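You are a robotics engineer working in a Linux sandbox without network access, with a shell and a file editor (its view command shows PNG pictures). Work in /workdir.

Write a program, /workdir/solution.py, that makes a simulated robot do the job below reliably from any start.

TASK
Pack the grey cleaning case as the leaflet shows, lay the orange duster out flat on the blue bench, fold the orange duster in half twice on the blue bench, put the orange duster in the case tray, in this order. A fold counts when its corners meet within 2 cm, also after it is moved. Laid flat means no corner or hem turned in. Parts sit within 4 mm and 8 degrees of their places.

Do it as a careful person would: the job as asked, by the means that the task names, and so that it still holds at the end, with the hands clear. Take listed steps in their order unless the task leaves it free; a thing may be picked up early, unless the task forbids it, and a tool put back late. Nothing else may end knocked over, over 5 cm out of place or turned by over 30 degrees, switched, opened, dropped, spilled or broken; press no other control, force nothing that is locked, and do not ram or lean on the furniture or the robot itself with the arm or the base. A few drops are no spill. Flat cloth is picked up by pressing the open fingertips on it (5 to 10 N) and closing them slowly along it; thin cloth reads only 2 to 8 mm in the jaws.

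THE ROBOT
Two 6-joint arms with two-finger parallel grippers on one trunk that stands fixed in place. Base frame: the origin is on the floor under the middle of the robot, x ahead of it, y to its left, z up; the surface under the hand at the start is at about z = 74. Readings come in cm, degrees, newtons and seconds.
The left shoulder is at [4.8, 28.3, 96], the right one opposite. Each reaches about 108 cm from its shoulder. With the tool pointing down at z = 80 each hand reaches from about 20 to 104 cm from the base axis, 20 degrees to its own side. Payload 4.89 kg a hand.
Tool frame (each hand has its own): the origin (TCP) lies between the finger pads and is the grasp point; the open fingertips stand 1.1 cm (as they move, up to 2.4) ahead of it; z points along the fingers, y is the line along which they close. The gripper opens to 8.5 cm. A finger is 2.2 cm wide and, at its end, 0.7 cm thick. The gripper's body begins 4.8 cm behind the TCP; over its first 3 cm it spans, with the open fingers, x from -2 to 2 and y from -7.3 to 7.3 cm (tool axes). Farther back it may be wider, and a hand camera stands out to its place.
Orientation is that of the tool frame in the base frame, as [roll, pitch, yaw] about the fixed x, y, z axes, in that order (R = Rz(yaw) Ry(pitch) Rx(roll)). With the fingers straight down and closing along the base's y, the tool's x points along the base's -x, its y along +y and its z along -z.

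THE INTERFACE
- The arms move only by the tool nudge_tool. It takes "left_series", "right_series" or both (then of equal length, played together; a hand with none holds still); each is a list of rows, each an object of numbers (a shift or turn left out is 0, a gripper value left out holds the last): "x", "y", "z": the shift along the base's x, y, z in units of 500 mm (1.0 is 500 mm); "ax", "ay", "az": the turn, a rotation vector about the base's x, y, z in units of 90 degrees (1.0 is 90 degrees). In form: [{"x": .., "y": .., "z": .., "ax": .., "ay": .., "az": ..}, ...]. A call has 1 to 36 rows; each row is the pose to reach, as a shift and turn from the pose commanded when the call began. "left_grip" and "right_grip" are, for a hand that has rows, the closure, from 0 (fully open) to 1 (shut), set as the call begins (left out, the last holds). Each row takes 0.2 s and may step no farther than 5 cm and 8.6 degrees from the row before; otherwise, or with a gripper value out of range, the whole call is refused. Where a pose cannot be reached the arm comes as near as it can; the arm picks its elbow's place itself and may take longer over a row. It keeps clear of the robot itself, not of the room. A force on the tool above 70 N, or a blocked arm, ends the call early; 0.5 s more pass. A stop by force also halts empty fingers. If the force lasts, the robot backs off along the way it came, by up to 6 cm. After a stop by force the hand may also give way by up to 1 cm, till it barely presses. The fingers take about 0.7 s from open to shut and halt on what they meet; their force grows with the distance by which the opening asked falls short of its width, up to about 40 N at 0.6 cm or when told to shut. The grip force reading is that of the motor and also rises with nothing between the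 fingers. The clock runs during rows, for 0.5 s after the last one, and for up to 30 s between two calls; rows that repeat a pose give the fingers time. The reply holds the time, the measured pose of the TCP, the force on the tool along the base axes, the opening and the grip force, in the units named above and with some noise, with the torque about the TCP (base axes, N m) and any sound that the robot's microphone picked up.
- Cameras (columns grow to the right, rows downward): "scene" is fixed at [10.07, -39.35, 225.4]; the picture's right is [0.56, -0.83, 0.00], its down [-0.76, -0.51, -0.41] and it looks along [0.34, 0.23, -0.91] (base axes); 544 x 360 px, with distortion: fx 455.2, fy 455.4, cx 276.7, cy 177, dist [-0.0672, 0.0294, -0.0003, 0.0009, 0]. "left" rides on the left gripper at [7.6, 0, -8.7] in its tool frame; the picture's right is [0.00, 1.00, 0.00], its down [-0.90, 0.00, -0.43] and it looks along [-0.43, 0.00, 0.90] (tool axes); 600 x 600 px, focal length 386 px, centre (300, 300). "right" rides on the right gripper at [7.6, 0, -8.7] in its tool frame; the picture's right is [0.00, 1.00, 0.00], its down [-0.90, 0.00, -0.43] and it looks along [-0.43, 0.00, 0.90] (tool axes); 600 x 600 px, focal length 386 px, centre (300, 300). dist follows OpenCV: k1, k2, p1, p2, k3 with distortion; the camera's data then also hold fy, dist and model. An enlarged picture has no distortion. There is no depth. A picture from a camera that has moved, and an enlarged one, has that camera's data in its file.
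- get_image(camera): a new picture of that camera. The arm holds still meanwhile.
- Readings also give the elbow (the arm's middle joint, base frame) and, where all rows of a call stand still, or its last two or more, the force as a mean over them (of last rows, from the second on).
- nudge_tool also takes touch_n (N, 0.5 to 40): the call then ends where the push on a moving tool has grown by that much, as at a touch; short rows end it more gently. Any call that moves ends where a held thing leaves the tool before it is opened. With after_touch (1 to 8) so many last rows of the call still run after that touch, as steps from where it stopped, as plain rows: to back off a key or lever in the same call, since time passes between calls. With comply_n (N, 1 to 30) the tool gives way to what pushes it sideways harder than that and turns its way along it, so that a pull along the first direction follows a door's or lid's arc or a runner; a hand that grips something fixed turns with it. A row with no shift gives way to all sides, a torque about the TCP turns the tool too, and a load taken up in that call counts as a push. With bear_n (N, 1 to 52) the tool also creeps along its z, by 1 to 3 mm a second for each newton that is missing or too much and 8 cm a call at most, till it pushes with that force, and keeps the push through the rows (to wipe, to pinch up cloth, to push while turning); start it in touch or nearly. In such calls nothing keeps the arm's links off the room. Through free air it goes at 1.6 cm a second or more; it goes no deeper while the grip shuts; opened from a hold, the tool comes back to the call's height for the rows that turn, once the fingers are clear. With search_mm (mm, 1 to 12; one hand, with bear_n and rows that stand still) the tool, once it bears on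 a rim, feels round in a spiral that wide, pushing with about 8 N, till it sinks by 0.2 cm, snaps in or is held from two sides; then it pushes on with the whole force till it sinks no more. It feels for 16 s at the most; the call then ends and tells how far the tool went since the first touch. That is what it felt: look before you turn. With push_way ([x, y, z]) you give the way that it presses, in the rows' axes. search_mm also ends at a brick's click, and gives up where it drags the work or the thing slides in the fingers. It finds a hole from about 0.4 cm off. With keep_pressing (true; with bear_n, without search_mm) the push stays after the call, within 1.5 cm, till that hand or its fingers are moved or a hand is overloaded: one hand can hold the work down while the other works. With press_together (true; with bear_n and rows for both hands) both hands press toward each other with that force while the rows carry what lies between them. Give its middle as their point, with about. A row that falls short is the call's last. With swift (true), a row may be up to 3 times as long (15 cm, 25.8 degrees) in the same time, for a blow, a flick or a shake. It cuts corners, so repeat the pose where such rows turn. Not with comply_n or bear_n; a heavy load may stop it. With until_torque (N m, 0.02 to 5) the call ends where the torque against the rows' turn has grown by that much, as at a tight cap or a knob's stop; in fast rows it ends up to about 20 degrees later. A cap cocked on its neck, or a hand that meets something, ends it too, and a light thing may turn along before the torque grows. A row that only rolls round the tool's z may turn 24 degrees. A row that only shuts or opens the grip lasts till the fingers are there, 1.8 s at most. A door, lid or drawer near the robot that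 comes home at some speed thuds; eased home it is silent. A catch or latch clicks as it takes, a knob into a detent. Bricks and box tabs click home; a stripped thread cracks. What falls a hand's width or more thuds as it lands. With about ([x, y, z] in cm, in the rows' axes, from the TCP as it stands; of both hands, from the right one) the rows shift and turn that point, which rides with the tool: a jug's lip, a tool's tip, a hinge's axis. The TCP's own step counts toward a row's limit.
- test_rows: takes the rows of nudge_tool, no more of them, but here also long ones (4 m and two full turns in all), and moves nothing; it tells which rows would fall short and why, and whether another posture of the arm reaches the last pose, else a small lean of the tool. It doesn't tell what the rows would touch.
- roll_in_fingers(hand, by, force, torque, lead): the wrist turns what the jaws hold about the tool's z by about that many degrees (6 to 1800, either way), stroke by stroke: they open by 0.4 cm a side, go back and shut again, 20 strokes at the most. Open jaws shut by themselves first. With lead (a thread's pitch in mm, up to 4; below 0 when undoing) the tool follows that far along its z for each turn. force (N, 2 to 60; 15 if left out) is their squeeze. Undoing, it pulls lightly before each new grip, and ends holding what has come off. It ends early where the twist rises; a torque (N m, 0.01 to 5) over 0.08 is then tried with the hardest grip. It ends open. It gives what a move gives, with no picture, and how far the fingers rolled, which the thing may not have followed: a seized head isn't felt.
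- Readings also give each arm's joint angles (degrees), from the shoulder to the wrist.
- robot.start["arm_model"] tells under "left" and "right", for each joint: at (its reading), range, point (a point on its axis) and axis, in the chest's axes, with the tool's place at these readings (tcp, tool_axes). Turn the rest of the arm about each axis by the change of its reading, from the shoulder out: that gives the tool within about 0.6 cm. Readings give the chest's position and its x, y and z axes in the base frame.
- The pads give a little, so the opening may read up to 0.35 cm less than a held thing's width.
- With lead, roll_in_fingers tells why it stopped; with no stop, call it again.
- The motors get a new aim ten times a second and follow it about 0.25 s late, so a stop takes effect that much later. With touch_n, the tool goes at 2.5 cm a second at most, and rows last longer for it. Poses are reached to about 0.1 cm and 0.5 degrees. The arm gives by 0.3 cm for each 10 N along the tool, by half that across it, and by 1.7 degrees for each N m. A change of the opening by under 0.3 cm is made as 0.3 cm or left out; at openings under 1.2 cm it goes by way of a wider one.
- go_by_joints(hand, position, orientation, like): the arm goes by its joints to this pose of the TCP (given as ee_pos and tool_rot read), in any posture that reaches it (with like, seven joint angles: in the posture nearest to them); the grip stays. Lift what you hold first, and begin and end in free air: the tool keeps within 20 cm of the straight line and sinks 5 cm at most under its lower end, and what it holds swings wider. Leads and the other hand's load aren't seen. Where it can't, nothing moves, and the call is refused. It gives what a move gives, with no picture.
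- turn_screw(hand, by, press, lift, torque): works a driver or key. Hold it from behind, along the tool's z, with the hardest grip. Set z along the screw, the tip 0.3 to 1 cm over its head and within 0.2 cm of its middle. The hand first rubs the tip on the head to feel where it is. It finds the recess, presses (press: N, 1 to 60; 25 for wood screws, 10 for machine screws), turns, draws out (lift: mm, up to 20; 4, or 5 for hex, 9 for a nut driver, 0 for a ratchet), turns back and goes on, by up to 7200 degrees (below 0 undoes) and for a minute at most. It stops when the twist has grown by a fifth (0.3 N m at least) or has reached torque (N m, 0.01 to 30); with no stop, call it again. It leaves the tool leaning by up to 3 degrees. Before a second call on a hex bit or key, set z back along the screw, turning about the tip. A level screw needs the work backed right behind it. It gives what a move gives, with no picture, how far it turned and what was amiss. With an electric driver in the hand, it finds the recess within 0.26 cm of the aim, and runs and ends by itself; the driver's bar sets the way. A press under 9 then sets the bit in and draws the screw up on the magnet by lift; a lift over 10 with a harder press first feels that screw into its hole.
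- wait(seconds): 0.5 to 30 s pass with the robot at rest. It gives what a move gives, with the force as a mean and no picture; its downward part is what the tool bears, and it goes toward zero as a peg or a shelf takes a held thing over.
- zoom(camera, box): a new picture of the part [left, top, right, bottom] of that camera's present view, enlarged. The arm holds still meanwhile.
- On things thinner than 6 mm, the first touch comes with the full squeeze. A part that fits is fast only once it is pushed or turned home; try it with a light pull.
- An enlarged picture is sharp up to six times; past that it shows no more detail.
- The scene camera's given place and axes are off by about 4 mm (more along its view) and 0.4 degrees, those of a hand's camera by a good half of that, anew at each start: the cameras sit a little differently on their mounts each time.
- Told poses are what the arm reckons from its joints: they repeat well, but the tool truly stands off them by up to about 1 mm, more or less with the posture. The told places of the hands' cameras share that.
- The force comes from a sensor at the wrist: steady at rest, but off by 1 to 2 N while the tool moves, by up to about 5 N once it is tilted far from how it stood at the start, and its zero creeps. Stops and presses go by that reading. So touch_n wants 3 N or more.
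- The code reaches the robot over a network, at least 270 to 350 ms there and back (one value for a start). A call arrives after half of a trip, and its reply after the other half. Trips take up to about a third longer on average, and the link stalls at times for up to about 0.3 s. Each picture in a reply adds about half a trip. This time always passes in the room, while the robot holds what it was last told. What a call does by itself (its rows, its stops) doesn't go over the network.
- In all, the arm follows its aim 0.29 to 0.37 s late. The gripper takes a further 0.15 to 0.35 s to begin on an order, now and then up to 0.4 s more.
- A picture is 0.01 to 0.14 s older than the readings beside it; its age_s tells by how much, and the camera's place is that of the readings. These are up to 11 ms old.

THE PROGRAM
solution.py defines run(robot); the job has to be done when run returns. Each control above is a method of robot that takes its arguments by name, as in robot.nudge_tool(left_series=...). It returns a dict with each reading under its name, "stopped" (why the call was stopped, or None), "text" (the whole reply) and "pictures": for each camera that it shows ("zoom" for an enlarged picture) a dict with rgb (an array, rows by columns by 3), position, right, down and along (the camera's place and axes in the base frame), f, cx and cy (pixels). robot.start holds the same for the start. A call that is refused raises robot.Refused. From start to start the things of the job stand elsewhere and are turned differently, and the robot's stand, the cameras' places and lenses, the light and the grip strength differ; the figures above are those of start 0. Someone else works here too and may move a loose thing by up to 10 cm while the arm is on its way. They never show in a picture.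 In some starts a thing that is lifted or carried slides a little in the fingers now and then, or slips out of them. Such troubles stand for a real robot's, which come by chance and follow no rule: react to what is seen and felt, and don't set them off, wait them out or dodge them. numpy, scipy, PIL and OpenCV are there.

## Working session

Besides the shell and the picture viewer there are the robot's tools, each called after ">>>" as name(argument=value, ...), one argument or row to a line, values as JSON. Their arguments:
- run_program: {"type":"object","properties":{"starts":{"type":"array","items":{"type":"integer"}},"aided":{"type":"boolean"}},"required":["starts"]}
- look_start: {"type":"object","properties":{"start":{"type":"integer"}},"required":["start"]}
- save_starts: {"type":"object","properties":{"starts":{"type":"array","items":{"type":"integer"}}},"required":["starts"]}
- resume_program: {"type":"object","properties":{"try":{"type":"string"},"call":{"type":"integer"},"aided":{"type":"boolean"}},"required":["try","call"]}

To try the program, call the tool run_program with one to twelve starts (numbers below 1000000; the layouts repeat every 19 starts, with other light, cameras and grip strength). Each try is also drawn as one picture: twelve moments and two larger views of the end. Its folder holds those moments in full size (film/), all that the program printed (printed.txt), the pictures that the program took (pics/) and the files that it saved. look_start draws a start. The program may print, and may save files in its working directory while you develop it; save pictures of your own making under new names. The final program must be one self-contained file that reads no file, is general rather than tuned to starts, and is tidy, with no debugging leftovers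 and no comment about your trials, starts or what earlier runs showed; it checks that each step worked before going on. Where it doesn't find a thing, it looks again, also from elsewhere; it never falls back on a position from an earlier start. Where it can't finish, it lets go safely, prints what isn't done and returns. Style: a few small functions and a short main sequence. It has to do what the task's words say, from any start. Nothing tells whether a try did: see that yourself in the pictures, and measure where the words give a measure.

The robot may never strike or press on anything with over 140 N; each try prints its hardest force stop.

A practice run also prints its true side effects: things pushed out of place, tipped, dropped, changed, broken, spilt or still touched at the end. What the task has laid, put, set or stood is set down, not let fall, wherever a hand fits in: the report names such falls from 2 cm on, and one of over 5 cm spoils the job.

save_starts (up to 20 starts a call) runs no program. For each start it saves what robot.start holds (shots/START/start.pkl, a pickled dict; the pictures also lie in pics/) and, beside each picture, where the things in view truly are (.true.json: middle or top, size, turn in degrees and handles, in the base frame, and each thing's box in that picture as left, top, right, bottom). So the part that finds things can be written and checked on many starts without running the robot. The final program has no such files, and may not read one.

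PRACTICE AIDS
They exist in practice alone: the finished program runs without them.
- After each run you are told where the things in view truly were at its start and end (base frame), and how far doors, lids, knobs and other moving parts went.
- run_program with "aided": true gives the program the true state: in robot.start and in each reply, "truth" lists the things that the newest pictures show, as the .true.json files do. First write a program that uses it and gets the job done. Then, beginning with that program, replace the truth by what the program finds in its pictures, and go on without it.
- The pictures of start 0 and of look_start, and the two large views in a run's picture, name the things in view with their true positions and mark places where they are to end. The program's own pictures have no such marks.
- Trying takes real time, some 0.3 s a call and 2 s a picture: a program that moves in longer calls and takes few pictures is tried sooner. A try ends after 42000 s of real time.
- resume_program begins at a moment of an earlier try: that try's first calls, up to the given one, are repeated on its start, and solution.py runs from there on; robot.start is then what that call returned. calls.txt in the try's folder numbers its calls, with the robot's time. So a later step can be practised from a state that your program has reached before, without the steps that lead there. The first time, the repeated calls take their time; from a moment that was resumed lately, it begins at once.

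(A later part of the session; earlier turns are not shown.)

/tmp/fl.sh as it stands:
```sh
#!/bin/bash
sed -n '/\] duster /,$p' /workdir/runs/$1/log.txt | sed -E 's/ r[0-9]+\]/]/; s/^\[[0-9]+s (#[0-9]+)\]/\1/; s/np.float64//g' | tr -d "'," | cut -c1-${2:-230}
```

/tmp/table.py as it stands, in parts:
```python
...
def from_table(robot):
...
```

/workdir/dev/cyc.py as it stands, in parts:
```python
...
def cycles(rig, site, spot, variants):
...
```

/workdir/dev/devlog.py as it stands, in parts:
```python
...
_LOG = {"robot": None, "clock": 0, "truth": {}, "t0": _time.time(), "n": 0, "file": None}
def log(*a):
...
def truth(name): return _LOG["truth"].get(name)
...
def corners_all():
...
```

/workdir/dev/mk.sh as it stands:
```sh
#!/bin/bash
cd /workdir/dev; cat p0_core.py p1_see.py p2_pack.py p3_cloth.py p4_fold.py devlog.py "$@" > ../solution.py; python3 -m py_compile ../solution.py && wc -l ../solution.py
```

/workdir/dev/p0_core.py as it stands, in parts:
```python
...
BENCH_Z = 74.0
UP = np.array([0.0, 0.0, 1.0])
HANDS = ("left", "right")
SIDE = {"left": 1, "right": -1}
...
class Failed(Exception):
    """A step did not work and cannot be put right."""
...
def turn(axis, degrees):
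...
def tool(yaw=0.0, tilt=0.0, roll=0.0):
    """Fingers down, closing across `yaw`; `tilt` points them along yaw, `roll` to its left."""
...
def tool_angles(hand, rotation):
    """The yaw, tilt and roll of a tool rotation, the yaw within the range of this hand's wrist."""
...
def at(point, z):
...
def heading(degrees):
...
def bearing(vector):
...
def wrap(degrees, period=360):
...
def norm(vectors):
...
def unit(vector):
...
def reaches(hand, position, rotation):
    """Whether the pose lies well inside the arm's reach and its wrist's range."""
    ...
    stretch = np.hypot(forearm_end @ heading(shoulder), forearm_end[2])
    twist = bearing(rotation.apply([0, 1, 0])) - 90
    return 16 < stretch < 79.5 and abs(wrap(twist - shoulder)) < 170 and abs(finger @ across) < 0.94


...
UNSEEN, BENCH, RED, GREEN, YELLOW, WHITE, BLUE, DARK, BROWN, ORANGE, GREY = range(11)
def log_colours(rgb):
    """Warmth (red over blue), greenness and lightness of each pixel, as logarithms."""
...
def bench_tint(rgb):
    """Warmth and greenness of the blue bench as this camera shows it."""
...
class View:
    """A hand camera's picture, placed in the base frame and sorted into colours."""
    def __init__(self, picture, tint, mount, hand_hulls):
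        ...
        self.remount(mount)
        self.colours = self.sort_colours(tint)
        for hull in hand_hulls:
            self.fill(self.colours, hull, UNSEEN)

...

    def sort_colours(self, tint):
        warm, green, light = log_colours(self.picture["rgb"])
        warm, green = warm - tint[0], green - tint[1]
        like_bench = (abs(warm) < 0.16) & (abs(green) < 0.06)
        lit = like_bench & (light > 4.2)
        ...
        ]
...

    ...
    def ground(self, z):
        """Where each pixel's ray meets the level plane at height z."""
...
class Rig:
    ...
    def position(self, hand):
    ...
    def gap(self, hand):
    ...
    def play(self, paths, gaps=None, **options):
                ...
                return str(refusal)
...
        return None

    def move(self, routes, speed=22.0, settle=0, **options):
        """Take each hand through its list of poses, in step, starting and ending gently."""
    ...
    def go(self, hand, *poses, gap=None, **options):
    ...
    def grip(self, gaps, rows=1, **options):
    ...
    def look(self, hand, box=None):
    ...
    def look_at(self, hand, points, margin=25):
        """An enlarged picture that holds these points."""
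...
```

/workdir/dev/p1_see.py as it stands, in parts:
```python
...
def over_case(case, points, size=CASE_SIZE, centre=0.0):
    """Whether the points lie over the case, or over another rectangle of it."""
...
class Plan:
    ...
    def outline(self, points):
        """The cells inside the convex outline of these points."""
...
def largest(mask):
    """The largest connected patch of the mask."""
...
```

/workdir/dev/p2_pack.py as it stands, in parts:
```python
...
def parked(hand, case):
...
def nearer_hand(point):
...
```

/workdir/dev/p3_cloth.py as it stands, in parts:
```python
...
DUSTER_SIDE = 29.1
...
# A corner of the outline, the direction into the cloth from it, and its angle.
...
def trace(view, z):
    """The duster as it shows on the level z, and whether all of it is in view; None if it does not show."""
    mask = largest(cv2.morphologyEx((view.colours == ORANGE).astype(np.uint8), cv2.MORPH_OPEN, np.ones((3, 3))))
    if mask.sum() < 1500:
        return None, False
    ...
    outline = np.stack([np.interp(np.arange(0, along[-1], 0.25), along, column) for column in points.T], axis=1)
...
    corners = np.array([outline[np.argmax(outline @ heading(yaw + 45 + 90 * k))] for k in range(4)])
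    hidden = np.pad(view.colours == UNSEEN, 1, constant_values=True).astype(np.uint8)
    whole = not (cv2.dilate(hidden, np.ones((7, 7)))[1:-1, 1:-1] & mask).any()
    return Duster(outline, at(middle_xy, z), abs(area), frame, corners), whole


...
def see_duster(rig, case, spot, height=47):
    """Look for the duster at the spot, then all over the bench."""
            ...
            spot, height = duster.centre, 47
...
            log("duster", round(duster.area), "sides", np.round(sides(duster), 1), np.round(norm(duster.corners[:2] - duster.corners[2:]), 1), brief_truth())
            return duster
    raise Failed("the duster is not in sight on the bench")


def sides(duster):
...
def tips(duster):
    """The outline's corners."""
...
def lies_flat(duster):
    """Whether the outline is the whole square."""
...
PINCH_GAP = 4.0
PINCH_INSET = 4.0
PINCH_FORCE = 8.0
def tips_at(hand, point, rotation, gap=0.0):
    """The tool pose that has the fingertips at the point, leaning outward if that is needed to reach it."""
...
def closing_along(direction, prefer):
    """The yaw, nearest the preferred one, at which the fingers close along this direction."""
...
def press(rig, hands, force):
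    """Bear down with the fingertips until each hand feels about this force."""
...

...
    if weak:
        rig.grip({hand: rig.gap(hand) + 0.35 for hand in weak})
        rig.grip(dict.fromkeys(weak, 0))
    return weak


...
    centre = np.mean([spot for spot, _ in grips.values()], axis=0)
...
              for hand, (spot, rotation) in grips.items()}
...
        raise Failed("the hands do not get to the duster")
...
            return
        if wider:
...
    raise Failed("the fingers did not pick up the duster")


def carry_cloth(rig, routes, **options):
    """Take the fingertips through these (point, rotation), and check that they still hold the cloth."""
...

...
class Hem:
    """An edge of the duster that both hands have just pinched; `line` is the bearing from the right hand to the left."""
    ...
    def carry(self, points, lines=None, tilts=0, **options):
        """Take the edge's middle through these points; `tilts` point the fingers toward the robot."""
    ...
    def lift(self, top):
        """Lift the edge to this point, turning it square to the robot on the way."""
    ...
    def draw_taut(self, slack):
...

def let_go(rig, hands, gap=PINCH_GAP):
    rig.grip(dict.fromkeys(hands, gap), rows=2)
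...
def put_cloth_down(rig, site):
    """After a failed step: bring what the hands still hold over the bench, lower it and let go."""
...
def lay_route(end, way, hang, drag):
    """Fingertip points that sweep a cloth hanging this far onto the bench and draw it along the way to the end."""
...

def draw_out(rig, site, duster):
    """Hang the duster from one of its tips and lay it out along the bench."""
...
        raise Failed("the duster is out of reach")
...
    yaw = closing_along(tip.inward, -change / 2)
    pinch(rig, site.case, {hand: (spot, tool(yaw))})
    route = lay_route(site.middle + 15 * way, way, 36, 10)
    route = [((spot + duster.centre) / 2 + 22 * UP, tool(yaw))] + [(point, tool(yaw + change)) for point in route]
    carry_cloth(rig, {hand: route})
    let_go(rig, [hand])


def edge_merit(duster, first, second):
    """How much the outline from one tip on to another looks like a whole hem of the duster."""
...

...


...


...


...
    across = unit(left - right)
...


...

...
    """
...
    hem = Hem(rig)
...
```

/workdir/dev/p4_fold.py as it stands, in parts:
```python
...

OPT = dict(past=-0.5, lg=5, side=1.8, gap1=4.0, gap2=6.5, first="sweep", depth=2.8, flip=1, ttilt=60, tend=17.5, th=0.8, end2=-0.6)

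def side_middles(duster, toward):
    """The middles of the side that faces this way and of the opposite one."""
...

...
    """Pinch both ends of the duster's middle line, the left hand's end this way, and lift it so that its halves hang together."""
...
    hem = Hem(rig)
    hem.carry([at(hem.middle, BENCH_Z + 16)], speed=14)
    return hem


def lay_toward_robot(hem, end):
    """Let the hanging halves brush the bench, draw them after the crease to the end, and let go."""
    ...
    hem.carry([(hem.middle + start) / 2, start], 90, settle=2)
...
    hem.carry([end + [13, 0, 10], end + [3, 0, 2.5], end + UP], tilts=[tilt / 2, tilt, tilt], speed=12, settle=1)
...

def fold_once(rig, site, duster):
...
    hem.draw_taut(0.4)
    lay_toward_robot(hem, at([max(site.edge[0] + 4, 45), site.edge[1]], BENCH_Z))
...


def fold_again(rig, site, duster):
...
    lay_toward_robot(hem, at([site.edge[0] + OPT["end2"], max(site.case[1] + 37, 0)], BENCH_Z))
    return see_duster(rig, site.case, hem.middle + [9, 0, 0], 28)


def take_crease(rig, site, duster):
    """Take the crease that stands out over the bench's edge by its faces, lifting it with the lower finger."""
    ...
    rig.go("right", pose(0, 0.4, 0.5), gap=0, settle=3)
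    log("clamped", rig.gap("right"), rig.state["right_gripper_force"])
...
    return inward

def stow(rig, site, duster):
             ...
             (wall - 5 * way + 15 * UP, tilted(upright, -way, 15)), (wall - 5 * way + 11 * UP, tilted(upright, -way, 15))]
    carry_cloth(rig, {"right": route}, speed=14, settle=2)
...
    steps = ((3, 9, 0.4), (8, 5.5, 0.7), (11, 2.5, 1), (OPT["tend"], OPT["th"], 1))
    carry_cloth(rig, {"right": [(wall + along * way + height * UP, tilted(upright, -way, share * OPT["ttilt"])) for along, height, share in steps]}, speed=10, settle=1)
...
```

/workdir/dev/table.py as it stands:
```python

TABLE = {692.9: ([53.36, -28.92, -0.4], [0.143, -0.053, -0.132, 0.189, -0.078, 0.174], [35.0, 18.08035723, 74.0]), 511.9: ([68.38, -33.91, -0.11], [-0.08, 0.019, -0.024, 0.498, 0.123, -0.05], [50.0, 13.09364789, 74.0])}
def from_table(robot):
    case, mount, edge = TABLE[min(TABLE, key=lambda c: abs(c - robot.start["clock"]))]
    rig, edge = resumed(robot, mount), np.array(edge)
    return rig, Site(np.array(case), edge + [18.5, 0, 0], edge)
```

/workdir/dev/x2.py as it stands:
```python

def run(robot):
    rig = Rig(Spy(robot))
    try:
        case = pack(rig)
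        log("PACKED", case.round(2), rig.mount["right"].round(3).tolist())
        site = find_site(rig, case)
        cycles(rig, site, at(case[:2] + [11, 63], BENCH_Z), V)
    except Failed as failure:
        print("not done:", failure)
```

View /workdir/view/a.png

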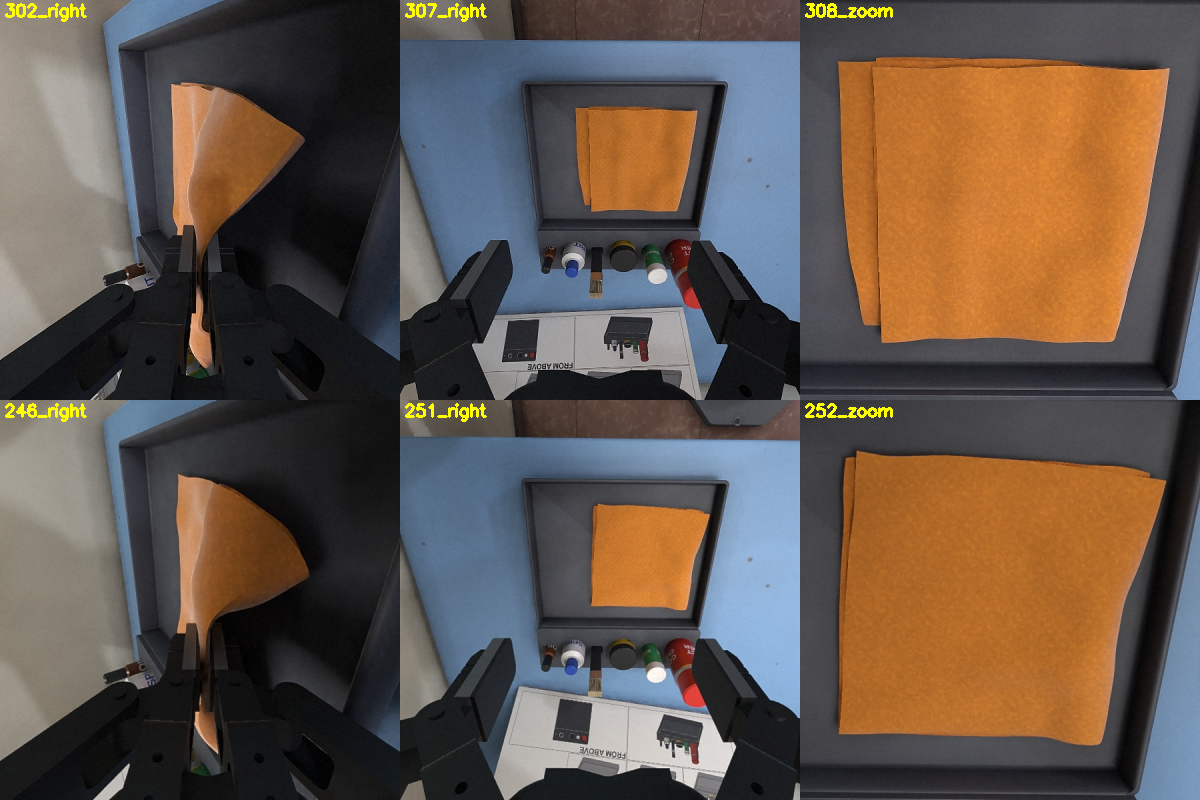

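```bash
cd /workdir/dev; cp p3_cloth.py old_p3_c8.txt; python3 - <<'E'
s=open('p0_core.py').read()
s=s.replace('''            if self.state["stopped"]:
                break
        return self.state["stopped"]
''','''            if self.state["stopped"] or "out of reach" in self.state["text"]:
                return self.state["stopped"] or "out of reach"
        return None
''')
open('p0_core.py','w').write(s)
s=open('p3_cloth.py').read()
def cut(s,a,b,new):
    i=s.index(a); j=s.index(b,i) if b else len(s)
    return s[:i]+new+s[j:]
s=s.replace('''        if duster:
            log("duster"''','''        if duster and duster.outline[:, 0].max() > case[0] - 16:
            log("duster"''')
s=s.replace('"the duster is not in sight"','"the duster is not in sight on the bench"')
s=cut(s,'def pinch(','def carry_cloth(','''def clamp(rig, hands):
    """Fingers that have halted on soft cloth without squeezing it are shut once more."""
    weak = [hand for hand in hands if rig.state[f"{hand}_gripper_force"] < 15]
    if weak:
        rig.grip({hand: rig.gap(hand) + 0.35 for hand in weak})
        rig.grip(dict.fromkeys(weak, 0))
    return weak


def pinch(rig, case, grips, gap=PINCH_GAP, layers=1):
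    """Press each hand's open fingertips on the cloth at its (spot, rotation) and close them on a ridge of it."""
    centre = np.mean([spot for spot, _ in grips.values()], axis=0)
    routes = {hand: [tips_at(hand, spot + 16 * UP + 5 * unit(spot - centre), rotation, gap),
                     *(tips_at(hand, spot + height * UP, rotation, gap) for height in (8, 1))]
              for hand, (spot, rotation) in grips.items()}
    if rig.move({hand: routes.get(hand, [parked(hand, case)] * 3) for hand in HANDS}, gaps=dict.fromkeys(grips, gap), settle=1):
        raise Failed("the hands do not get to the duster")
    empty = list(grips)
    for wider in (1, 1.5, None):
        press(rig, empty, PINCH_FORCE)
        rig.grip(dict.fromkeys(empty, 0), rows=3, bear_n=PINCH_FORCE)
        weak = clamp(rig, empty)
        log("pinched", {h: (np.round(grips[h][0][:2], 1).tolist(), rig.gap(h), rig.state[h + "_gripper_force"], h in weak) for h in empty})
        empty = [hand for hand in empty if rig.gap(hand) < 0.135 * layers]
        if not empty:
            return
        if wider:
            rig.move({hand: [routes[hand][-1]] for hand in empty}, gaps=dict.fromkeys(empty, gap + wider), settle=4)
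    raise Failed("the fingers did not pick up the duster")


''')
s=cut(s,'def draw_out(','def edge_merit(','''def draw_out(rig, site, duster):
    """Hang the duster from one of its tips and lay it out along the bench."""
    options = [(norm(tip.point - duster.centre) - 0.08 * max(tip.angle, 90) + 2 * SIDE[hand] * tip.inward[1], tip.index, hand, tip)
               for tip, hand in product(tips(duster), HANDS) if reaches(hand, tip.point + 6 * UP, tool())
               and (hand == "right" or not over_case(site.case, tip.point))]
    if not options:
        raise Failed("the duster is out of reach")
    hand, tip = max(options)[2:]
    way, spot = heading(-90 * SIDE[hand]), tip.point + PINCH_INSET * tip.inward
    change = wrap(bearing(way) - bearing(tip.inward), 180)
    yaw = closing_along(tip.inward, -change / 2)
    pinch(rig, site.case, {hand: (spot, tool(yaw))})
    route = lay_route(site.middle + 15 * way, way, 36, 10)
    route = [((spot + duster.centre) / 2 + 22 * UP, tool(yaw))] + [(point, tool(yaw + change)) for point in route]
    carry_cloth(rig, {hand: route})
    let_go(rig, [hand])


''')
s=cut(s,'def choose_hem(',None,'''def likeliest_hem(duster, held):
    """The two tips, anticlockwise, that most look like the ends of a hem; or None. The side last `held` counts less."""
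    options = [(edge_merit(duster, first, second) - 1.5 * outward(first.point, second.point) @ held, first.point, second.point)
               for first, second in permutations(tips(duster), 2) if norm(first.point - second.point) > 19]
    merit, *ends = max(options, key=lambda option: option[0], default=[-99])
    log("hem", round(merit, 1), np.round(ends, 1).tolist())
    return ends if merit > -9 else None


def worst_hem(duster):
    """Of a duster that lacks only corners, the ends of the hem most turned in, leaving out the far one."""
    lack = [norm(duster.outline - corner).min() for corner in duster.frame]
    ends = [corner + 0.5 * missing * unit(duster.centre - corner) for corner, missing in zip(duster.frame, lack)]
    facing = [outward(duster.frame[k - 1], duster.frame[k])[0] for k in range(4)]
    k = max(range(4), key=lambda k: lack[k - 1] + lack[k] - facing[k] - 99 * (facing[k] > 0.35))
    log("worst", np.round(lack, 1), k)
    return ends[k - 1], ends[k]


def outward(first, second):
    """The direction out of the cloth from its edge between two points, taken anticlockwise."""
    return unit(np.cross(second - first, UP))


def facing_grips(left, right, inset, lean=0):
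    """Pinches for both hands on the line between two points, closing across it, with the cameras outside."""
    across = unit(left - right)
    return {hand: (end - inset * SIDE[hand] * across, tool(bearing(-SIDE[hand] * across), lean))
            for hand, end in zip(HANDS, (left, right))}


def spread(rig, site, ends, way, past_edge):
    """Hang the duster from a hem, draw it taut and lay it out this way.

    Laid toward the robot and past the bench's edge, the held hem falls open when it is let go.
    """
    left, right = (end - PINCH_INSET * outward(*ends) for end in ends[::-int(np.sign(way[0]))])
    pinch(rig, site.case, facing_grips(left, right, 2.3))
    hem = Hem(rig)
    hem.width = min(hem.width, DUSTER_SIDE - 6)
    end = 33 if way[0] > 0 else OPT["past"] if past_edge else 10
    route = lay_route(site.edge + [end, 0, 0], way, DUSTER_SIDE - 5, 8 if way[0] < 0 and past_edge else 3)
    hem.lift(route[0])
    hem.draw_taut(0.4)
    hem.carry(route[1:], speed=18)
    let_go(rig, HANDS, OPT["lg"])


def draw_in(rig, site, duster):
    """Press on the far corners and draw the duster back from the bench's edge."""
    corners = duster.corners[np.argsort(-duster.corners[:, 0])[:2]]
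    spots = [corner + 4.5 * unit(duster.centre - corner) for corner in corners]
    if abs(spots[0][1] - spots[1][1]) > 14 and spots[1][0] > site.edge[0] + 3:
        spots = dict(zip(HANDS, sorted(spots, key=lambda spot: -spot[1])))
    else:
        spots = {nearer_hand(spots[0]): spots[0]}
    rig.move({hand: [tips_at(hand, spots[hand] + height * UP, tool(-45 * SIDE[hand])) if hand in spots else parked(hand, site.case)
                     for height in (14, 1)] for hand in HANDS}, gaps=dict.fromkeys(spots, 0), settle=1)
    press(rig, spots, 5)
    distance = np.clip(site.edge[0] + DUSTER_SIDE + 4 - corners[1, 0], 4, 14)
    rig.move({hand: [(rig.position(hand) + [distance, 0, 0], rig.rotation(hand))] for hand in spots}, speed=8, bear_n=5)


def lay_flat(rig, site, spot):
    """Spread the duster until it lies flat; returns it."""
    held, spreads = np.zeros(3), 0
    for _ in range(24):
        duster, spot = see_duster(rig, site.case, spot), site.middle
        share = duster.area / DUSTER_SIDE ** 2
        try:
            if duster.outline[:, 0].min() < site.edge[0] + 0.3:
                draw_in(rig, site, duster)
            elif lies_flat(duster):
                return duster
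            elif share > 0.88 and norm(duster.frame - np.roll(duster.frame, 1, axis=0)).min() > DUSTER_SIDE - 1.5:
                held = heading(180)
                spread(rig, site, worst_hem(duster), held, True)
            elif share > 0.36 and (spreads < 4 or share > 0.8) and (ends := likeliest_hem(duster, held)):
                held, spreads = heading(0 if outward(*ends)[0] > 0 else 180), spreads + 1
                spread(rig, site, ends, held, share > 0.7)
            else:
                held, spreads = np.zeros(3), 0
                draw_out(rig, site, duster)
        except Failed as failure:
            log("FAILED:", failure)
            put_cloth_down(rig, site)
    raise Failed("the duster does not lie flat")
''')
s=s.replace('''# outline: points 0.25 cm apart, anticlockwise; corners: those of its four-sided hull, anticlockwise.
Duster = namedtuple("Duster", "outline centre area corners")''','''# outline: points 0.25 cm apart; frame: the smallest rectangle around it; corners: its points nearest the frame's. All anticlockwise.
Duster = namedtuple("Duster", "outline centre area frame corners")''')
s=s.replace('''    middle_xy, _, yaw = cv2.minAreaRect(outline[:, :2].astype(np.float32))
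''','''    middle_xy, size, yaw = cv2.minAreaRect(outline[:, :2].astype(np.float32))
    frame = at(middle_xy, z) + turn("z", yaw).apply(np.array([[1, 1, 0], [-1, 1, 0], [-1, -1, 0], [1, -1, 0]]) * at(size, 0) / 2)
''')
s=s.replace("abs(area), corners), whole","abs(area), frame, corners), whole")
s=cut(s,'    def draw_over(','def let_go(','\n')
open('p3_cloth.py','w').write(s)

s=open('p4_fold.py').read()
s=cut(s,'def lift_by_middle(','def lay_toward_robot(','''def lift_by_middle(rig, site, duster, toward, gap, lean, layers):
    """Pinch both ends of the duster's middle line, the left hand's end this way, and lift it so that its halves hang together."""
    pinch(rig, site.case, facing_grips(*side_middles(duster, toward), OPT["side"], lean), gap, layers)
    hem = Hem(rig)
    hem.carry([at(hem.middle, BENCH_Z + 16)], speed=14)
    return hem


''')
s=s.replace('log([hem.rig.gap(h) for h in HANDS])','log("hang", [hem.rig.gap(h) for h in HANDS], corners_all())')
s=cut(s,'def fold_once(','def take_crease(','''def fold_once(rig, site, duster):
    hem = lift_by_middle(rig, site, duster, heading(90), OPT["gap1"], 0, 1)
    hem.draw_taut(0.4)
    lay_toward_robot(hem, at([max(site.edge[0] + 4, 45), site.edge[1]], BENCH_Z))
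    return see_duster(rig, site.case, hem.middle + [6, 0, 0], 38)


def fold_again(rig, site, duster):
    hem = lift_by_middle(rig, site, duster, heading(180), OPT["gap2"], 10, 2)
    lay_toward_robot(hem, at([site.edge[0] + OPT["end2"], max(site.case[1] + 37, 0)], BENCH_Z))
    return see_duster(rig, site.case, hem.middle + [9, 0, 0], 28)


''')
s=s.replace('''    if rig.state["right_gripper_force"] < 20:
        rig.grip({"right": rig.gap("right") + 0.35})
        rig.grip({"right": 0})
''','''    clamp(rig, ["right"])
''')
s=s.replace('''speed=14, settle=2)
    steps = ((3, 9''','''speed=14, settle=2)
    log("hang", rig.gap("right"), corners_all())
    steps = ((3, 9''')
s=s.replace('rig.look("right"); log("clamped"','log("clamped"').replace('    rig.look("right"); log(rig.gap("right"))\n','')
open('p4_fold.py','w').write(s)
E
grep -h "out of reach" ../runs/045_*/texts.txt | cut -c1-60 | sort | uniq -c | sort -rn | head -5
cat > x3.py <<'E'

def run(robot):
    rig, site = from_table(robot)
    try:
        cycles(rig, site, site.middle, V)
    except Failed as failure:
        print("not done:", failure)
E
python3 /tmp/table.py 045_start20:287 045_start25:212
echo 'V = [dict(flip=1)]' > v.py; ./mk.sh cyc.py table.py x3.py v.py
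```

```text
     23 right hand out of reach, approached as far as the arm can: r
     23 left hand out of reach, approached as far as the arm can: ro
1558 ../solution.py
```

>>> resume_program(
  try="045_start20",
  call=287,
  aided=true,
)

```text
start 20: the program ran to its end; ended at 1118 s after 146 calls; force stops 0; side effects: none; picture: runs/050_start20/film.png
truly, at the start (base frame, cm): contact cleaner can middle [49.5, 24.0, 80.2], turned -93.0 degrees; swab tube middle [60.4, 14.9, 78.4], turned -42.0 degrees; polish jar middle [41.0, 25.6, 76.7], turned 8.0 degrees; dusting brush middle [50.6, 35.9, 74.8], turned -91.0 degrees; spirit bottle middle [42.7, 39.6, 78.1], turned -165.0 degrees; dial oil vial middle [40.6, 17.8, 77.9], turned -119.0 degrees; orange duster middle [66.6, 31.3, 76.0], its own corners [[61.9, 30.1, 74.1], [69.9, 23.9, 74.1], [62.1, 25.6, 79.4], [71.8, 44.1, 74.3]], 24% lying open; blue bench top [69.8, 1.5, 74.0], turned -90.0 degrees; case tray top [49.7, -29.0, 74.4], turned -90.0 degrees; grey cleaning case middle [53.3, -29.0, 75.8], turned -90.0 degrees; leaflet middle [86.7, -23.3, 87.3], turned -72.0 degrees
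truly, at the end (base frame, cm): contact cleaner can middle [63.7, -19.3, 80.8], turned -138.0 degrees; swab tube middle [63.5, -24.0, 79.0], turned -42.0 degrees; polish jar middle [63.5, -28.2, 77.4], turned 9.0 degrees; dusting brush middle [63.5, -32.4, 80.7], turned -90.0 degrees; spirit bottle middle [63.5, -36.0, 78.7], turned -31.0 degrees; dial oil vial middle [63.6, -39.5, 78.5], turned -120.0 degrees; orange duster middle [54.1, 17.4, 74.2], its own corners [[40.0, 32.7, 74.1], [39.4, 4.3, 75.5], [68.2, 2.3, 74.1], [65.9, 28.0, 74.5]], 99% lying open; blue bench top [69.8, 1.5, 74.0], turned -90.0 degrees; case tray top [49.7, -29.0, 74.4], turned -90.0 degrees
not done: the duster does not lie flat
```

```bash
cd /workdir; r=$(ls runs | tail -1); /tmp/fl.sh $r 170; cat runs/$r/printed.txt | tail -5
```

```text
#4 duster 852 sides [28.4 28.5 25.7 28.8] [40.9 37.8] (open 0.99 z [0.1 1.5 0.1 0.5] 1.5)
#4 worst [0.5 1.3 0.8 3.3] 0
#5 FAILED: the hands do not get to the duster
#10 duster 852 sides [28.4 28.5 26.2 28.2] [40.9 37.7] (open 0.99 z [0.1 1.5 0.1 0.5] 1.5)
#10 worst [0.4 1.3 0.8 3.3] 0
#11 FAILED: the hands do not get to the duster
#16 duster 852 sides [28.3 28.6 25.7 28.8] [40.9 37.8] (open 0.99 z [0.1 1.5 0.1 0.5] 1.5)
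#16 worst [0.4 1.3 0.8 3.3] 0
#17 FAILED: the hands do not get to the duster
#22 duster 852 sides [28.4 28.6 25.5 28.8] [40.8 37.8] (open 0.99 z [0.1 1.5 0.1 0.5] 1.5)
#22 worst [0.5 1.3 0.8 3.2] 0
#23 FAILED: the hands do not get to the duster
#28 duster 852 sides [28.4 28.5 26.  28.4] [40.8 37.8] (open 0.99 z [0.1 1.5 0.1 0.5] 1.5)
#28 worst [0.5 1.3 0.9 3.3] 0
#29 FAILED: the hands do not get to the duster
#34 duster 852 sides [28.1 28.7 25.9 28.5] [40.8 37.8] (open 0.99 z [0.1 1.5 0.1 0.5] 1.5)
#34 worst [0.5 1.2 0.8 3.3] 0
#35 FAILED: the hands do not get to the duster
#40 duster 852 sides [28.4 28.5 25.7 28.8] [40.8 37.8] (open 0.99 z [0.1 1.5 0.1 0.5] 1.5)
#40 worst [0.5 1.2 0.9 3.3] 0
#41 FAILED: the hands do not get to the duster
#46 duster 852 sides [28.3 28.6 25.4 29. ] [40.9 37.8] (open 0.99 z [0.1 1.5 0.1 0.5] 1.5)
#46 worst [0.5 1.3 0.8 3.3] 0
#47 FAILED: the hands do not get to the duster
#52 duster 853 sides [28.4 28.5 25.8 28.5] [40.9 37.7] (open 0.99 z [0.1 1.5 0.1 0.5] 1.5)
#52 worst [0.5 1.3 0.8 3.3] 0
#53 FAILED: the hands do not get to the duster
#58 duster 852 sides [28.4 28.5 25.1 29.4] [40.9 37.8] (open 0.99 z [0.1 1.5 0.1 0.5] 1.5)
#58 worst [0.5 1.2 0.8 3.3] 0
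#59 FAILED: the hands do not get to the duster
#64 duster 852 sides [28.4 28.5 25.8 28.6] [40.9 37.7] (open 0.99 z [0.1 1.5 0.1 0.5] 1.5)
#64 worst [0.5 1.3 0.8 3.3] 0
#65 FAILED: the hands do not get to the duster
#70 duster 852 sides [28.3 28.5 26.2 28.3] [40.9 37.7] (open 0.99 z [0.1 1.5 0.1 0.5] 1.5)
#70 worst [0.4 1.3 0.9 3.3] 0
#71 FAILED: the hands do not get to the duster
#76 duster 853 sides [28.3 28.5 25.3 29.3] [40.9 37.8] (open 0.99 z [0.1 1.5 0.1 0.5] 1.5)
#76 worst [0.4 1.3 0.8 3.3] 0
#77 FAILED: the hands do not get to the duster
#82 duster 852 sides [28.4 28.5 25.5 29. ] [40.9 37.8] (open 0.99 z [0.1 1.5 0.1 0.5] 1.5)
#82 worst [0.5 1.3 0.8 3.3] 0
#83 FAILED: the hands do not get to the duster
#88 duster 852 sides [28.4 28.5 25.5 29. ] [40.8 37.8] (open 0.99 z [0.1 1.5 0.1 0.5] 1.5)
#88 worst [0.5 1.2 0.9 3.3] 0
#89 FAILED: the hands do not get to the duster
#94 duster 852 sides [28.4 28.6 25.3 28.9] [40.8 37.8] (open 0.99 z [0.1 1.5 0.1 0.5] 1.5)
#94 worst [0.5 1.3 0.8 3.3] 0
#95 FAILED: the hands do not get to the duster
#100 duster 851 sides [28.3 28.4 25.3 29.1] [40.8 37.8] (open 0.99 z [0.1 1.5 0.1 0.5] 1.5)
#100 worst [0.5 1.3 0.8 3.2] 0
#101 FAILED: the hands do not get to the duster
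#106 duster 852 sides [28.4 28.5 25.3 29.2] [40.9 37.8] (open 0.99 z [0.1 1.5 0.1 0.5] 1.5)
#106 worst [0.5 1.3 0.8 3.3] 0
#107 FAILED: the hands do not get to the duster
#112 duster 851 sides [28.4 28.5 25.7 28.7] [40.8 37.7] (open 0.99 z [0.1 1.5 0.1 0.5] 1.5)
#112 worst [0.5 1.3 0.8 3.3] 0
#113 FAILED: the hands do not get to the duster
#118 duster 851 sides [28.4 28.5 25.3 29.1] [40.8 37.8] (open 0.99 z [0.1 1.5 0.1 0.5] 1.5)
#118 worst [0.5 1.3 0.8 3.3] 0
#119 FAILED: the hands do not get to the duster
#124 duster 851 sides [28.3 28.5 25.9 28.6] [40.9 37.7] (open 0.99 z [0.1 1.5 0.1 0.5] 1.5)
#124 worst [0.5 1.3 0.8 3.3] 0
#125 FAILED: the hands do not get to the duster
#130 duster 851 sides [28.4 28.5 25.9 28.6] [40.8 37.8] (open 0.99 z [0.1 1.5 0.1 0.5] 1.5)
#130 worst [0.5 1.3 0.7 3.3] 0
#131 FAILED: the hands do not get to the duster
#136 duster 851 sides [28.3 28.5 25.7 28.7] [40.8 37.7] (open 0.99 z [0.1 1.5 0.1 0.5] 1.5)
#136 worst [0.5 1.3 0.8 3.2] 0
#137 FAILED: the hands do not get to the duster
#142 duster 852 sides [28.4 28.5 25.3 29.1] [40.9 37.8] (open 0.99 z [0.1 1.5 0.1 0.5] 1.5)
#142 worst [0.4 1.3 0.7 3.3] 0
#143 FAILED: the hands do not get to the duster
not done: the duster does not lie flat
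```

```bash
cd /workdir; awk '/^#5 /,/^#6 /' runs/050_start20/texts.txt | grep "ee_pos\|rot\|reach\|stopp\|joint ang" | cut -c1-260; grep -h "out of reach" runs/045_*/texts.txt | sed -E 's/.*\((row [0-9]+: )?//' | cut -c1-90 | sed -E 's/[0-9.]+ cm.*//' | sort | uniq -c | sort -rn | head; for s in 19 20 25 26 34 30; do awk '/^#[0-9]+ /{n=$1} /out of reach/{print "'$s'", n, substr($0,1,5), substr($0,index($0,"("),110)}' runs/045_start$s/texts.txt | head -5; done
```

```text
left_ee_pos: [70.1, 26.96, 93.34]
left_tool_rot: [-179.7, 0.1, 2.9]
left_joint angles: [1.6, 26.5, 0.0, 88.3, 114.7, 90.3, -175.5]
left hand out of reach, approached as far as the arm can: row 27 (row 27: joint 6 at its end (1 is at the shoulder); short by 1.5 cm and 7.0 degrees)
right_ee_pos: [37.12, 28.68, 92.52]
right_tool_rot: [-179.7, -0.3, 175.6]
right_joint angles: [56.2, 42.1, 0.0, 63.7, 105.5, 89.9, 60.6]
     24 the arm would meet the other arm; short by 
     22 1 is at the shoulder); short by 
20 #155 left  (row 1: the arm would meet the other arm; short by 1.2 cm and 0.0 degrees)
20 #158 right (row 6: the arm would meet the other arm; short by 2.0 cm and 0.0 degrees)
20 #161 left  (row 23: the arm would meet the other arm; short by 0.4 cm and 0.0 degrees)
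20 #164 right (row 5: the arm would meet the other arm; short by 1.1 cm and 0.0 degrees)
20 #177 right (row 5: joint 3 at its end (1 is at the shoulder); short by 1.8 cm and 0.0 degrees)
25 #183 right (row 4: joint 3 at its end (1 is at the shoulder); short by 1.0 cm and 0.0 degrees)
25 #247 right (row 4: joint 3 at its end (1 is at the shoulder); short by 2.8 cm and 0.0 degrees)
25 #289 right (row 26: joint 3 at its end (1 is at the shoulder); short by 0.9 cm and 7.0 degrees)
25 #365 right (row 4: joint 3 at its end (1 is at the shoulder); short by 0.9 cm and 0.0 degrees)
25 #376 right (row 5: joint 3 at its end (1 is at the shoulder); short by 0.7 cm and 0.0 degrees)
26 #258 right (row 21: joint 3 at its end (1 is at the shoulder); short by 2.5 cm and 1.0 degrees)
34 #129 right (row 14: joint 3 at its end (1 is at the shoulder); short by 0.8 cm and 1.0 degrees)
34 #263 right (row 20: joint 3 at its end (1 is at the shoulder); short by 2.0 cm and 1.0 degrees)
```

```bash
cd /workdir/dev; python3 - <<'E'
s=open('p0_core.py').read()
s=s.replace('''    twist = bearing(rotation.apply([0, 1, 0])) - 90
    return 16 < stretch < 79.5 and abs(wrap(twist - shoulder)) < 170 and abs(finger @ across) < 0.94''','''    twist = tool_angles(hand, rotation)[0] - shoulder
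    return 16 < stretch < 79.5 and abs(twist) < 168 and abs(finger @ across) < 0.94''')
open('p0_core.py','w').write(s)
s=open('p3_cloth.py').read()
s=s.replace('''    """Pinches for both hands on the line between two points, closing across it, with the cameras outside."""
    across = unit(left - right)
    return {hand: (end - inset * SIDE[hand] * across, tool(bearing(-SIDE[hand] * across), lean))
            for hand, end in zip(HANDS, (left, right))}
''','''    """Pinches for both hands on the line between two points, closing across it; the cameras face out if they can."""
    grips = {}
    for hand, end, other in (("left", left, right), ("right", right, left)):
        spot, yaw = end + inset * unit(other - end), bearing(other - end)
        usable = reaches(hand, *tips_at(hand, spot, tool(yaw, lean)))
        grips[hand] = spot, tool(yaw, lean) if usable else tool(yaw + 180, -lean)
    return grips
''').replace("end = 33 if","end = 30 if")
open('p3_cloth.py','w').write(s)
E
sed -i 's/for _ in range(24):/for _ in range(OPT["steps"]):/' p3_cloth.py; sed -i 's/OPT = dict(/OPT = dict(steps=24, /' p4_fold.py
echo 'V = [dict(flip=1, steps=8)]' > v.py; ./mk.sh cyc.py table.py x3.py v.py
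```

```text
1561 ../solution.py
```

>>> resume_program(
  try="045_start20",
  call=287,
  aided=true,
)

```text
start 20: the program ran to its end; ended at 794 s after 43 calls; force stops 0; side effects: none; picture: runs/051_start20/film.png
truly, at the start (base frame, cm): contact cleaner can middle [49.5, 24.0, 80.2], turned -93.0 degrees; swab tube middle [60.4, 14.9, 78.4], turned -42.0 degrees; polish jar middle [41.0, 25.6, 76.7], turned 8.0 degrees; dusting brush middle [50.6, 35.9, 74.8], turned -91.0 degrees; spirit bottle middle [42.7, 39.6, 78.1], turned -165.0 degrees; dial oil vial middle [40.6, 17.8, 77.9], turned -119.0 degrees; orange duster middle [66.6, 31.3, 76.0], its own corners [[61.9, 30.1, 74.1], [69.9, 23.9, 74.1], [62.1, 25.6, 79.4], [71.8, 44.1, 74.3]], 24% lying open; blue bench top [69.8, 1.5, 74.0], turned -90.0 degrees; case tray top [49.7, -29.0, 74.4], turned -90.0 degrees; grey cleaning case middle [53.3, -29.0, 75.8], turned -90.0 degrees; leaflet middle [86.7, -23.3, 87.3], turned -72.0 degrees
truly, at the end (base frame, cm): contact cleaner can middle [63.7, -19.3, 80.8], turned -138.0 degrees; swab tube middle [63.5, -24.0, 79.0], turned -42.0 degrees; polish jar middle [63.5, -28.2, 77.4], turned 9.0 degrees; dusting brush middle [63.5, -32.4, 80.7], turned -90.0 degrees; spirit bottle middle [63.5, -36.0, 78.7], turned -31.0 degrees; dial oil vial middle [63.6, -39.5, 78.5], turned -120.0 degrees; orange duster middle [52.5, 18.3, 74.3], its own corners [[59.1, 3.6, 74.1], [58.8, 4.3, 75.9], [59.6, 32.7, 74.9], [56.4, 30.4, 74.8]], 51% lying open; blue bench top [69.8, 1.5, 74.0], turned -90.0 degrees; case tray top [49.7, -29.0, 74.4], turned -90.0 degrees
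```

```bash
cd /workdir; r=$(ls runs | tail -1); /tmp/fl.sh $r 170; cat runs/$r/printed.txt | tail -5
```

```text
#4 duster 852 sides [28.4 28.5 25.7 28.8] [40.9 37.8] (open 0.99 z [0.1 1.5 0.1 0.5] 1.5)
#4 worst [0.5 1.3 0.8 3.3] 0
#10 pinched {left: ([66.0 26.5] 0.18 29.6 True) right: ([42.1 28.3] 0.18 39.8 True)}
#12 taut 24.9 [(0.18 -1.6) (0.22 2.3)] 27.8
#23 duster 1287 sides [14.4 50.4 29.9 59.1] [54.7 62.1] (open 0.82 z [-5.9 1.5 0.1 -3.8] 1.5)
#30 duster 860 sides [28.9 28.5 28.8 28.6] [40.8 40.4] (open 1.0 z [0.1 1.6 0.1 0.1] 1.6)
#30 REC 0 flat 0 0 [[44.5 -3.5 0.1] [71.7 5.3 1.6] [64.3 33.0 0.1] [36.4 24.2 0.1]]
#36 pinched {left: ([51.0 26.5] 0.22 39.9 True) right: ([58.0 2.5] 0.22 14.7 False)}
#38 taut 25.6 [(0.22 -0.5) (0.22 0.9)] 26.9
#39 hang [0.22 0.22] [[72.7 3.6 1.5] [74.5 4.3 2.3] [73.9 33.0 1.7] [73.4 31.2 3.1]]
#40 FAILED: the duster slipped out of the fingers
```

```bash
cd /workdir; awk '/^#40 /,/^#41 /' runs/051_start20/texts.txt | grep "ee_pos\|rot\|reach\|stopp\|joint ang\|gap" | cut -c1-260; ls runs/051_start20/pics/*.png | tail -5;  python3 dev/mont.py a 2 450 $(ls runs/051_start20/pics/*.png | tail -2)
```

```text
left_ee_pos: [45.15, 30.67, 77.71]
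left_tool_rot: [140.3, -0.6, 90.2]
left_finger_gap: 0.22
left_joint angles: [-4.5, 44.7, 0.0, 157.6, 242.0, 87.7, -93.7]
left hand out of reach, approached as far as the arm can: row 15 (row 15: the arm would meet the robot's body; short by 0.3 cm and 0.0 degrees)
right_ee_pos: [44.83, 5.49, 77.57]
right_tool_rot: [-139.8, 0.0, -90.1]
right_finger_gap: 0.22
right_joint angles: [49.3, 41.6, 0.0, 117.2, 187.7, 119.4, -48.3]
runs/051_start20/pics/339_right.png
runs/051_start20/pics/355_right.png
runs/051_start20/pics/357_right.png
runs/051_start20/pics/359_right.png
runs/051_start20/pics/366_right.png
```

View /workdir/view/a.png

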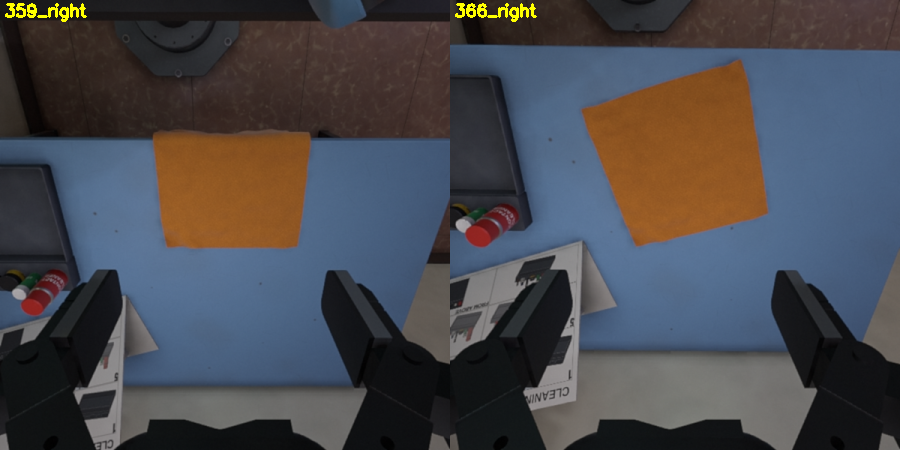

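```bash
cd /workdir/dev; cat offline.py | head -22; cat > /tmp/col.py <<'E'
import sys,glob,json,numpy as np,cv2
exec(open('/workdir/dev/p0_core.py').read()); log=lambda *a:None
exec(open('/workdir/dev/p1_see.py').read())
def load(p):
    j=json.load(open(p[:-4]+'.json')); pic={k:np.array(v) if isinstance(v,list) else v for k,v in j.items()}
    pic['rgb']=cv2.imread(p)[...,::-1].copy(); return pic
if __name__=='__main__':
  for run in sorted(glob.glob('/workdir/runs/045_*'))+['/workdir/runs/051_start20']:
    t=open(run+'/log.txt').read()
    import re
    e=re.search(r'edge \[ *([0-9.]+)',t); e=float(e[1]) if e else 35
    tint=bench_tint(load(sorted(glob.glob(run+'/pics/*_right.png'))[0])['rgb'])
    C=[];F=[];n=0
    for p in sorted(glob.glob(run+'/pics/*_right.png'))[-14:]:
        v=View(load(p),tint,np.zeros(6),[]); g=v.ground(74.)
        w,gr,l=log_colours(v.picture['rgb']); w=w-tint[0]; gr=gr-tint[1]
        if (v.colours==BENCH).sum()<1000: continue
        l=l-np.median(l[v.colours==BENCH])
        o=cv2.erode((v.colours==ORANGE).astype(np.uint8),np.ones((5,5)))>0
        c=o&(g[...,0]>e+1)&(g[...,0]<e+45); f=(g[...,0]<e-7)&(v.colours==ORANGE)
        X=np.stack([w,gr,l],-1)
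        C.append(X[c]);F.append(X[f])
    C=np.concatenate(C);F=np.concatenate(F)
    print(run[-8:],'cloth',np.percentile(C,[1,50],axis=0).T.round(2).tolist() if len(C) else None,'floor',len(F),np.percentile(F,[50,95],axis=0).T.round(2).tolist() if len(F) else '')
E
python3 /tmp/col.py
```

```text
import json,pickle,glob,time,re,sys,os
def build(*names):
    g={"log":lambda *a:print(*a) if os.environ.get("V") else None,"cloth_truth":lambda:None,"truth":lambda n:None}
    for n in names: exec(compile(open('/workdir/dev/'+n).read(),n,'exec'),g)
    return g
globals().update(build(*[n for n in ('p0_core.py','p1_see.py','p2_pack.py','p3_cloth.py','p4_fold.py') if os.path.exists('/workdir/dev/'+n)]))
from geo import load
PAL=np.array([(0,0,0),(200,160,120),(0,0,255),(0,200,0),(0,230,230),(255,255,255),(255,0,0),(80,80,80),(20,70,140),(0,140,255),(150,150,150)],np.uint8)
class Fake:
    def __init__(s,start): s.start=start
def view_of(path,gap=8.5,tint=None,mount=None,cam=None):
    p=load(path)
    d=os.path.dirname(path)
    ax=np.array([p['right'],p['down'],p['along']])
    T=np.array([[0,1,0],[-0.902,0,-0.431],[-0.431,0,0.902]])
    R=Rotation.from_matrix(ax.T@T); pos=p['position']-R.apply([7.6,0,-8.7])
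    cam=cam or ('left' if 'left' in os.path.basename(path) else 'right')
    rig=Rig.__new__(Rig); rig.state={'h_ee_pos':pos,'h_tool_rot':R.as_euler('xyz',degrees=True),'h_finger_gap':gap}
    if tint is None: tint=bench_tint(load(d+f'/000_{cam}')['rgb'] if os.path.exists(d+f'/000_{cam}.json') else p['rgb'])
    return View(p,tint,np.zeros(6) if mount is None else mount,rig.hulls('h'))
_start19 cloth [[1.05, 1.73], [-0.03, 0.17], [-0.63, -0.25]] floor 1701 [[0.86, 0.88], [-0.06, -0.05], [-0.92, -0.76]]
_start20 cloth [[1.59, 1.83], [0.09, 0.2], [-0.45, -0.3]] floor 6530 [[0.89, 0.95], [-0.05, -0.03], [-0.93, -0.54]]
_start23 cloth None floor 2167 [[0.86, 0.88], [-0.06, -0.05], [-0.93, -0.86]]
_start24 cloth None floor 125942 [[0.88, 1.74], [-0.05, 0.17], [-0.89, -0.68]]
_start25 cloth [[1.33, 1.79], [-0.0, 0.19], [-0.56, -0.3]] floor 73958 [[0.89, 0.94], [-0.07, -0.04], [-0.85, -0.7]]
_start26 cloth [[1.04, 1.77], [-0.03, 0.19], [-0.55, -0.28]] floor 9171 [[0.87, 0.9], [-0.06, -0.05], [-0.86, -0.73]]
_start27 cloth [[1.12, 1.78], [-0.04, 0.18], [-0.91, -0.32]] floor 216791 [[0.89, 1.65], [-0.06, 0.15], [-0.93, -0.78]]
_start28 cloth [[1.06, 1.74], [-0.05, 0.17], [-0.96, -0.32]] floor 365 [[0.86, 0.86], [-0.06, -0.05], [-0.94, -0.84]]
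_start30 cloth [[0.86, 1.41], [-0.1, 0.04], [-1.62, -0.77]] floor 0 
_start32 cloth [[1.18, 1.75], [-0.02, 0.19], [-0.58, -0.31]] floor 1370 [[0.87, 0.9], [-0.06, -0.04], [-0.88, -0.74]]
_start34 cloth [[0.98, 1.71], [-0.04, 0.15], [-0.77, -0.22]] floor 19071 [[0.87, 0.9], [-0.07, -0.05], [-0.78, -0.66]]
_start36 cloth [[1.04, 1.71], [-0.06, 0.16], [-1.07, -0.39]] floor 239 [[0.86, 0.88], [-0.06, -0.05], [-0.99, -0.78]]
_start20 cloth [[1.71, 1.87], [0.12, 0.18], [-0.43, -0.29]] floor 57957 [[0.9, 0.97], [-0.07, -0.03], [-0.67, -0.46]]
```

```bash
cd /workdir/dev; python3 - <<'E'
s=open('p0_core.py').read()
s=s.replace('''        self.colours = self.sort_colours(tint)
''','''        warm, green, light = log_colours(picture["rgb"])
        self.warm, self.green = warm - tint[0], green - tint[1]
        self.colours = self.sort_colours(light)
''').replace('''    def sort_colours(self, tint):
        warm, green, light = log_colours(self.picture["rgb"])
        warm, green = warm - tint[0], green - tint[1]
''','''    def sort_colours(self, light):
        warm, green = self.warm, self.green
''').replace('''            if self.state["stopped"] or "out of reach" in self.state["text"]:
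                return self.state["stopped"] or "out of reach"
        return None
''','''            if self.state["stopped"]:
                return self.state["stopped"]
        missed = max(norm(self.position(hand) - path[-1][0]) for hand, path in paths.items())
        return "out of reach" if missed > 2 and "out of reach" in self.state["text"] else None
''')
open('p0_core.py','w').write(s)
s=open('p3_cloth.py').read()
s=s.replace('''    mask = largest(cv2.morphologyEx((view.colours == ORANGE).astype(np.uint8), cv2.MORPH_OPEN, np.ones((3, 3))))
''','''    vivid = (view.colours == ORANGE) & (view.warm + 3 * view.green > 1.05)
    mask = largest(cv2.morphologyEx(vivid.astype(np.uint8), cv2.MORPH_OPEN, np.ones((3, 3))))
''')
open('p3_cloth.py','w').write(s)
s=open('p4_fold.py').read()
s=s.replace("max(site.edge[0] + 4, 45)","max(site.edge[0] + 4, 49)")
open('p4_fold.py','w').write(s)
E
cat > cyc.py <<'E'

def record(rig, stage, duster, cycle):
    if stage != "flat": rig.look_at("right", duster.corners, 20)
    t = truth("orange duster"); c = np.array(t["own_corners"])
    pairs = [(i, j) for i in range(4) for j in range(i) if norm(c[i] - c[j]) < 9]
    row = dict(cycle=cycle, stage=stage, call=_LOG["n"], opt=dict(OPT), corners=c.tolist(), top=t["top_z"], sides=sides(duster).round(1).tolist(), area=round(duster.area),
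               seen=duster.corners[:, :2].round(2).tolist(), miss=round(max([float(norm(c[i] - c[j])) for i, j in pairs] + [0]), 1), pairs=len(pairs))
    with open("cycles.jsonl", "a") as f: f.write(_json.dumps(row) + "\n")
    log("REC", cycle, stage, row["miss"], row["pairs"], corners_all())

def cycles(rig, site, spot, variants):
    for cycle, variant in enumerate(variants):
        OPT.update(variant)
        duster = lay_flat(rig, site, spot)
        record(rig, "flat", duster, cycle)
        try:
            for name, step in (("one", fold_once), ("two", fold_again), ("tray", stow)):
                duster = step(rig, site, duster)
                record(rig, name, duster, cycle)
        except Failed as failure:
            log("FAILED:", failure)
            put_cloth_down(rig, site)
        spot = duster.centre
E
echo 'V = [dict(flip=1, steps=14), dict(flip=1, gap2=5.0)]' > v.py; ./mk.sh cyc.py x2.py v.py
```

```text
1561 ../solution.py
```

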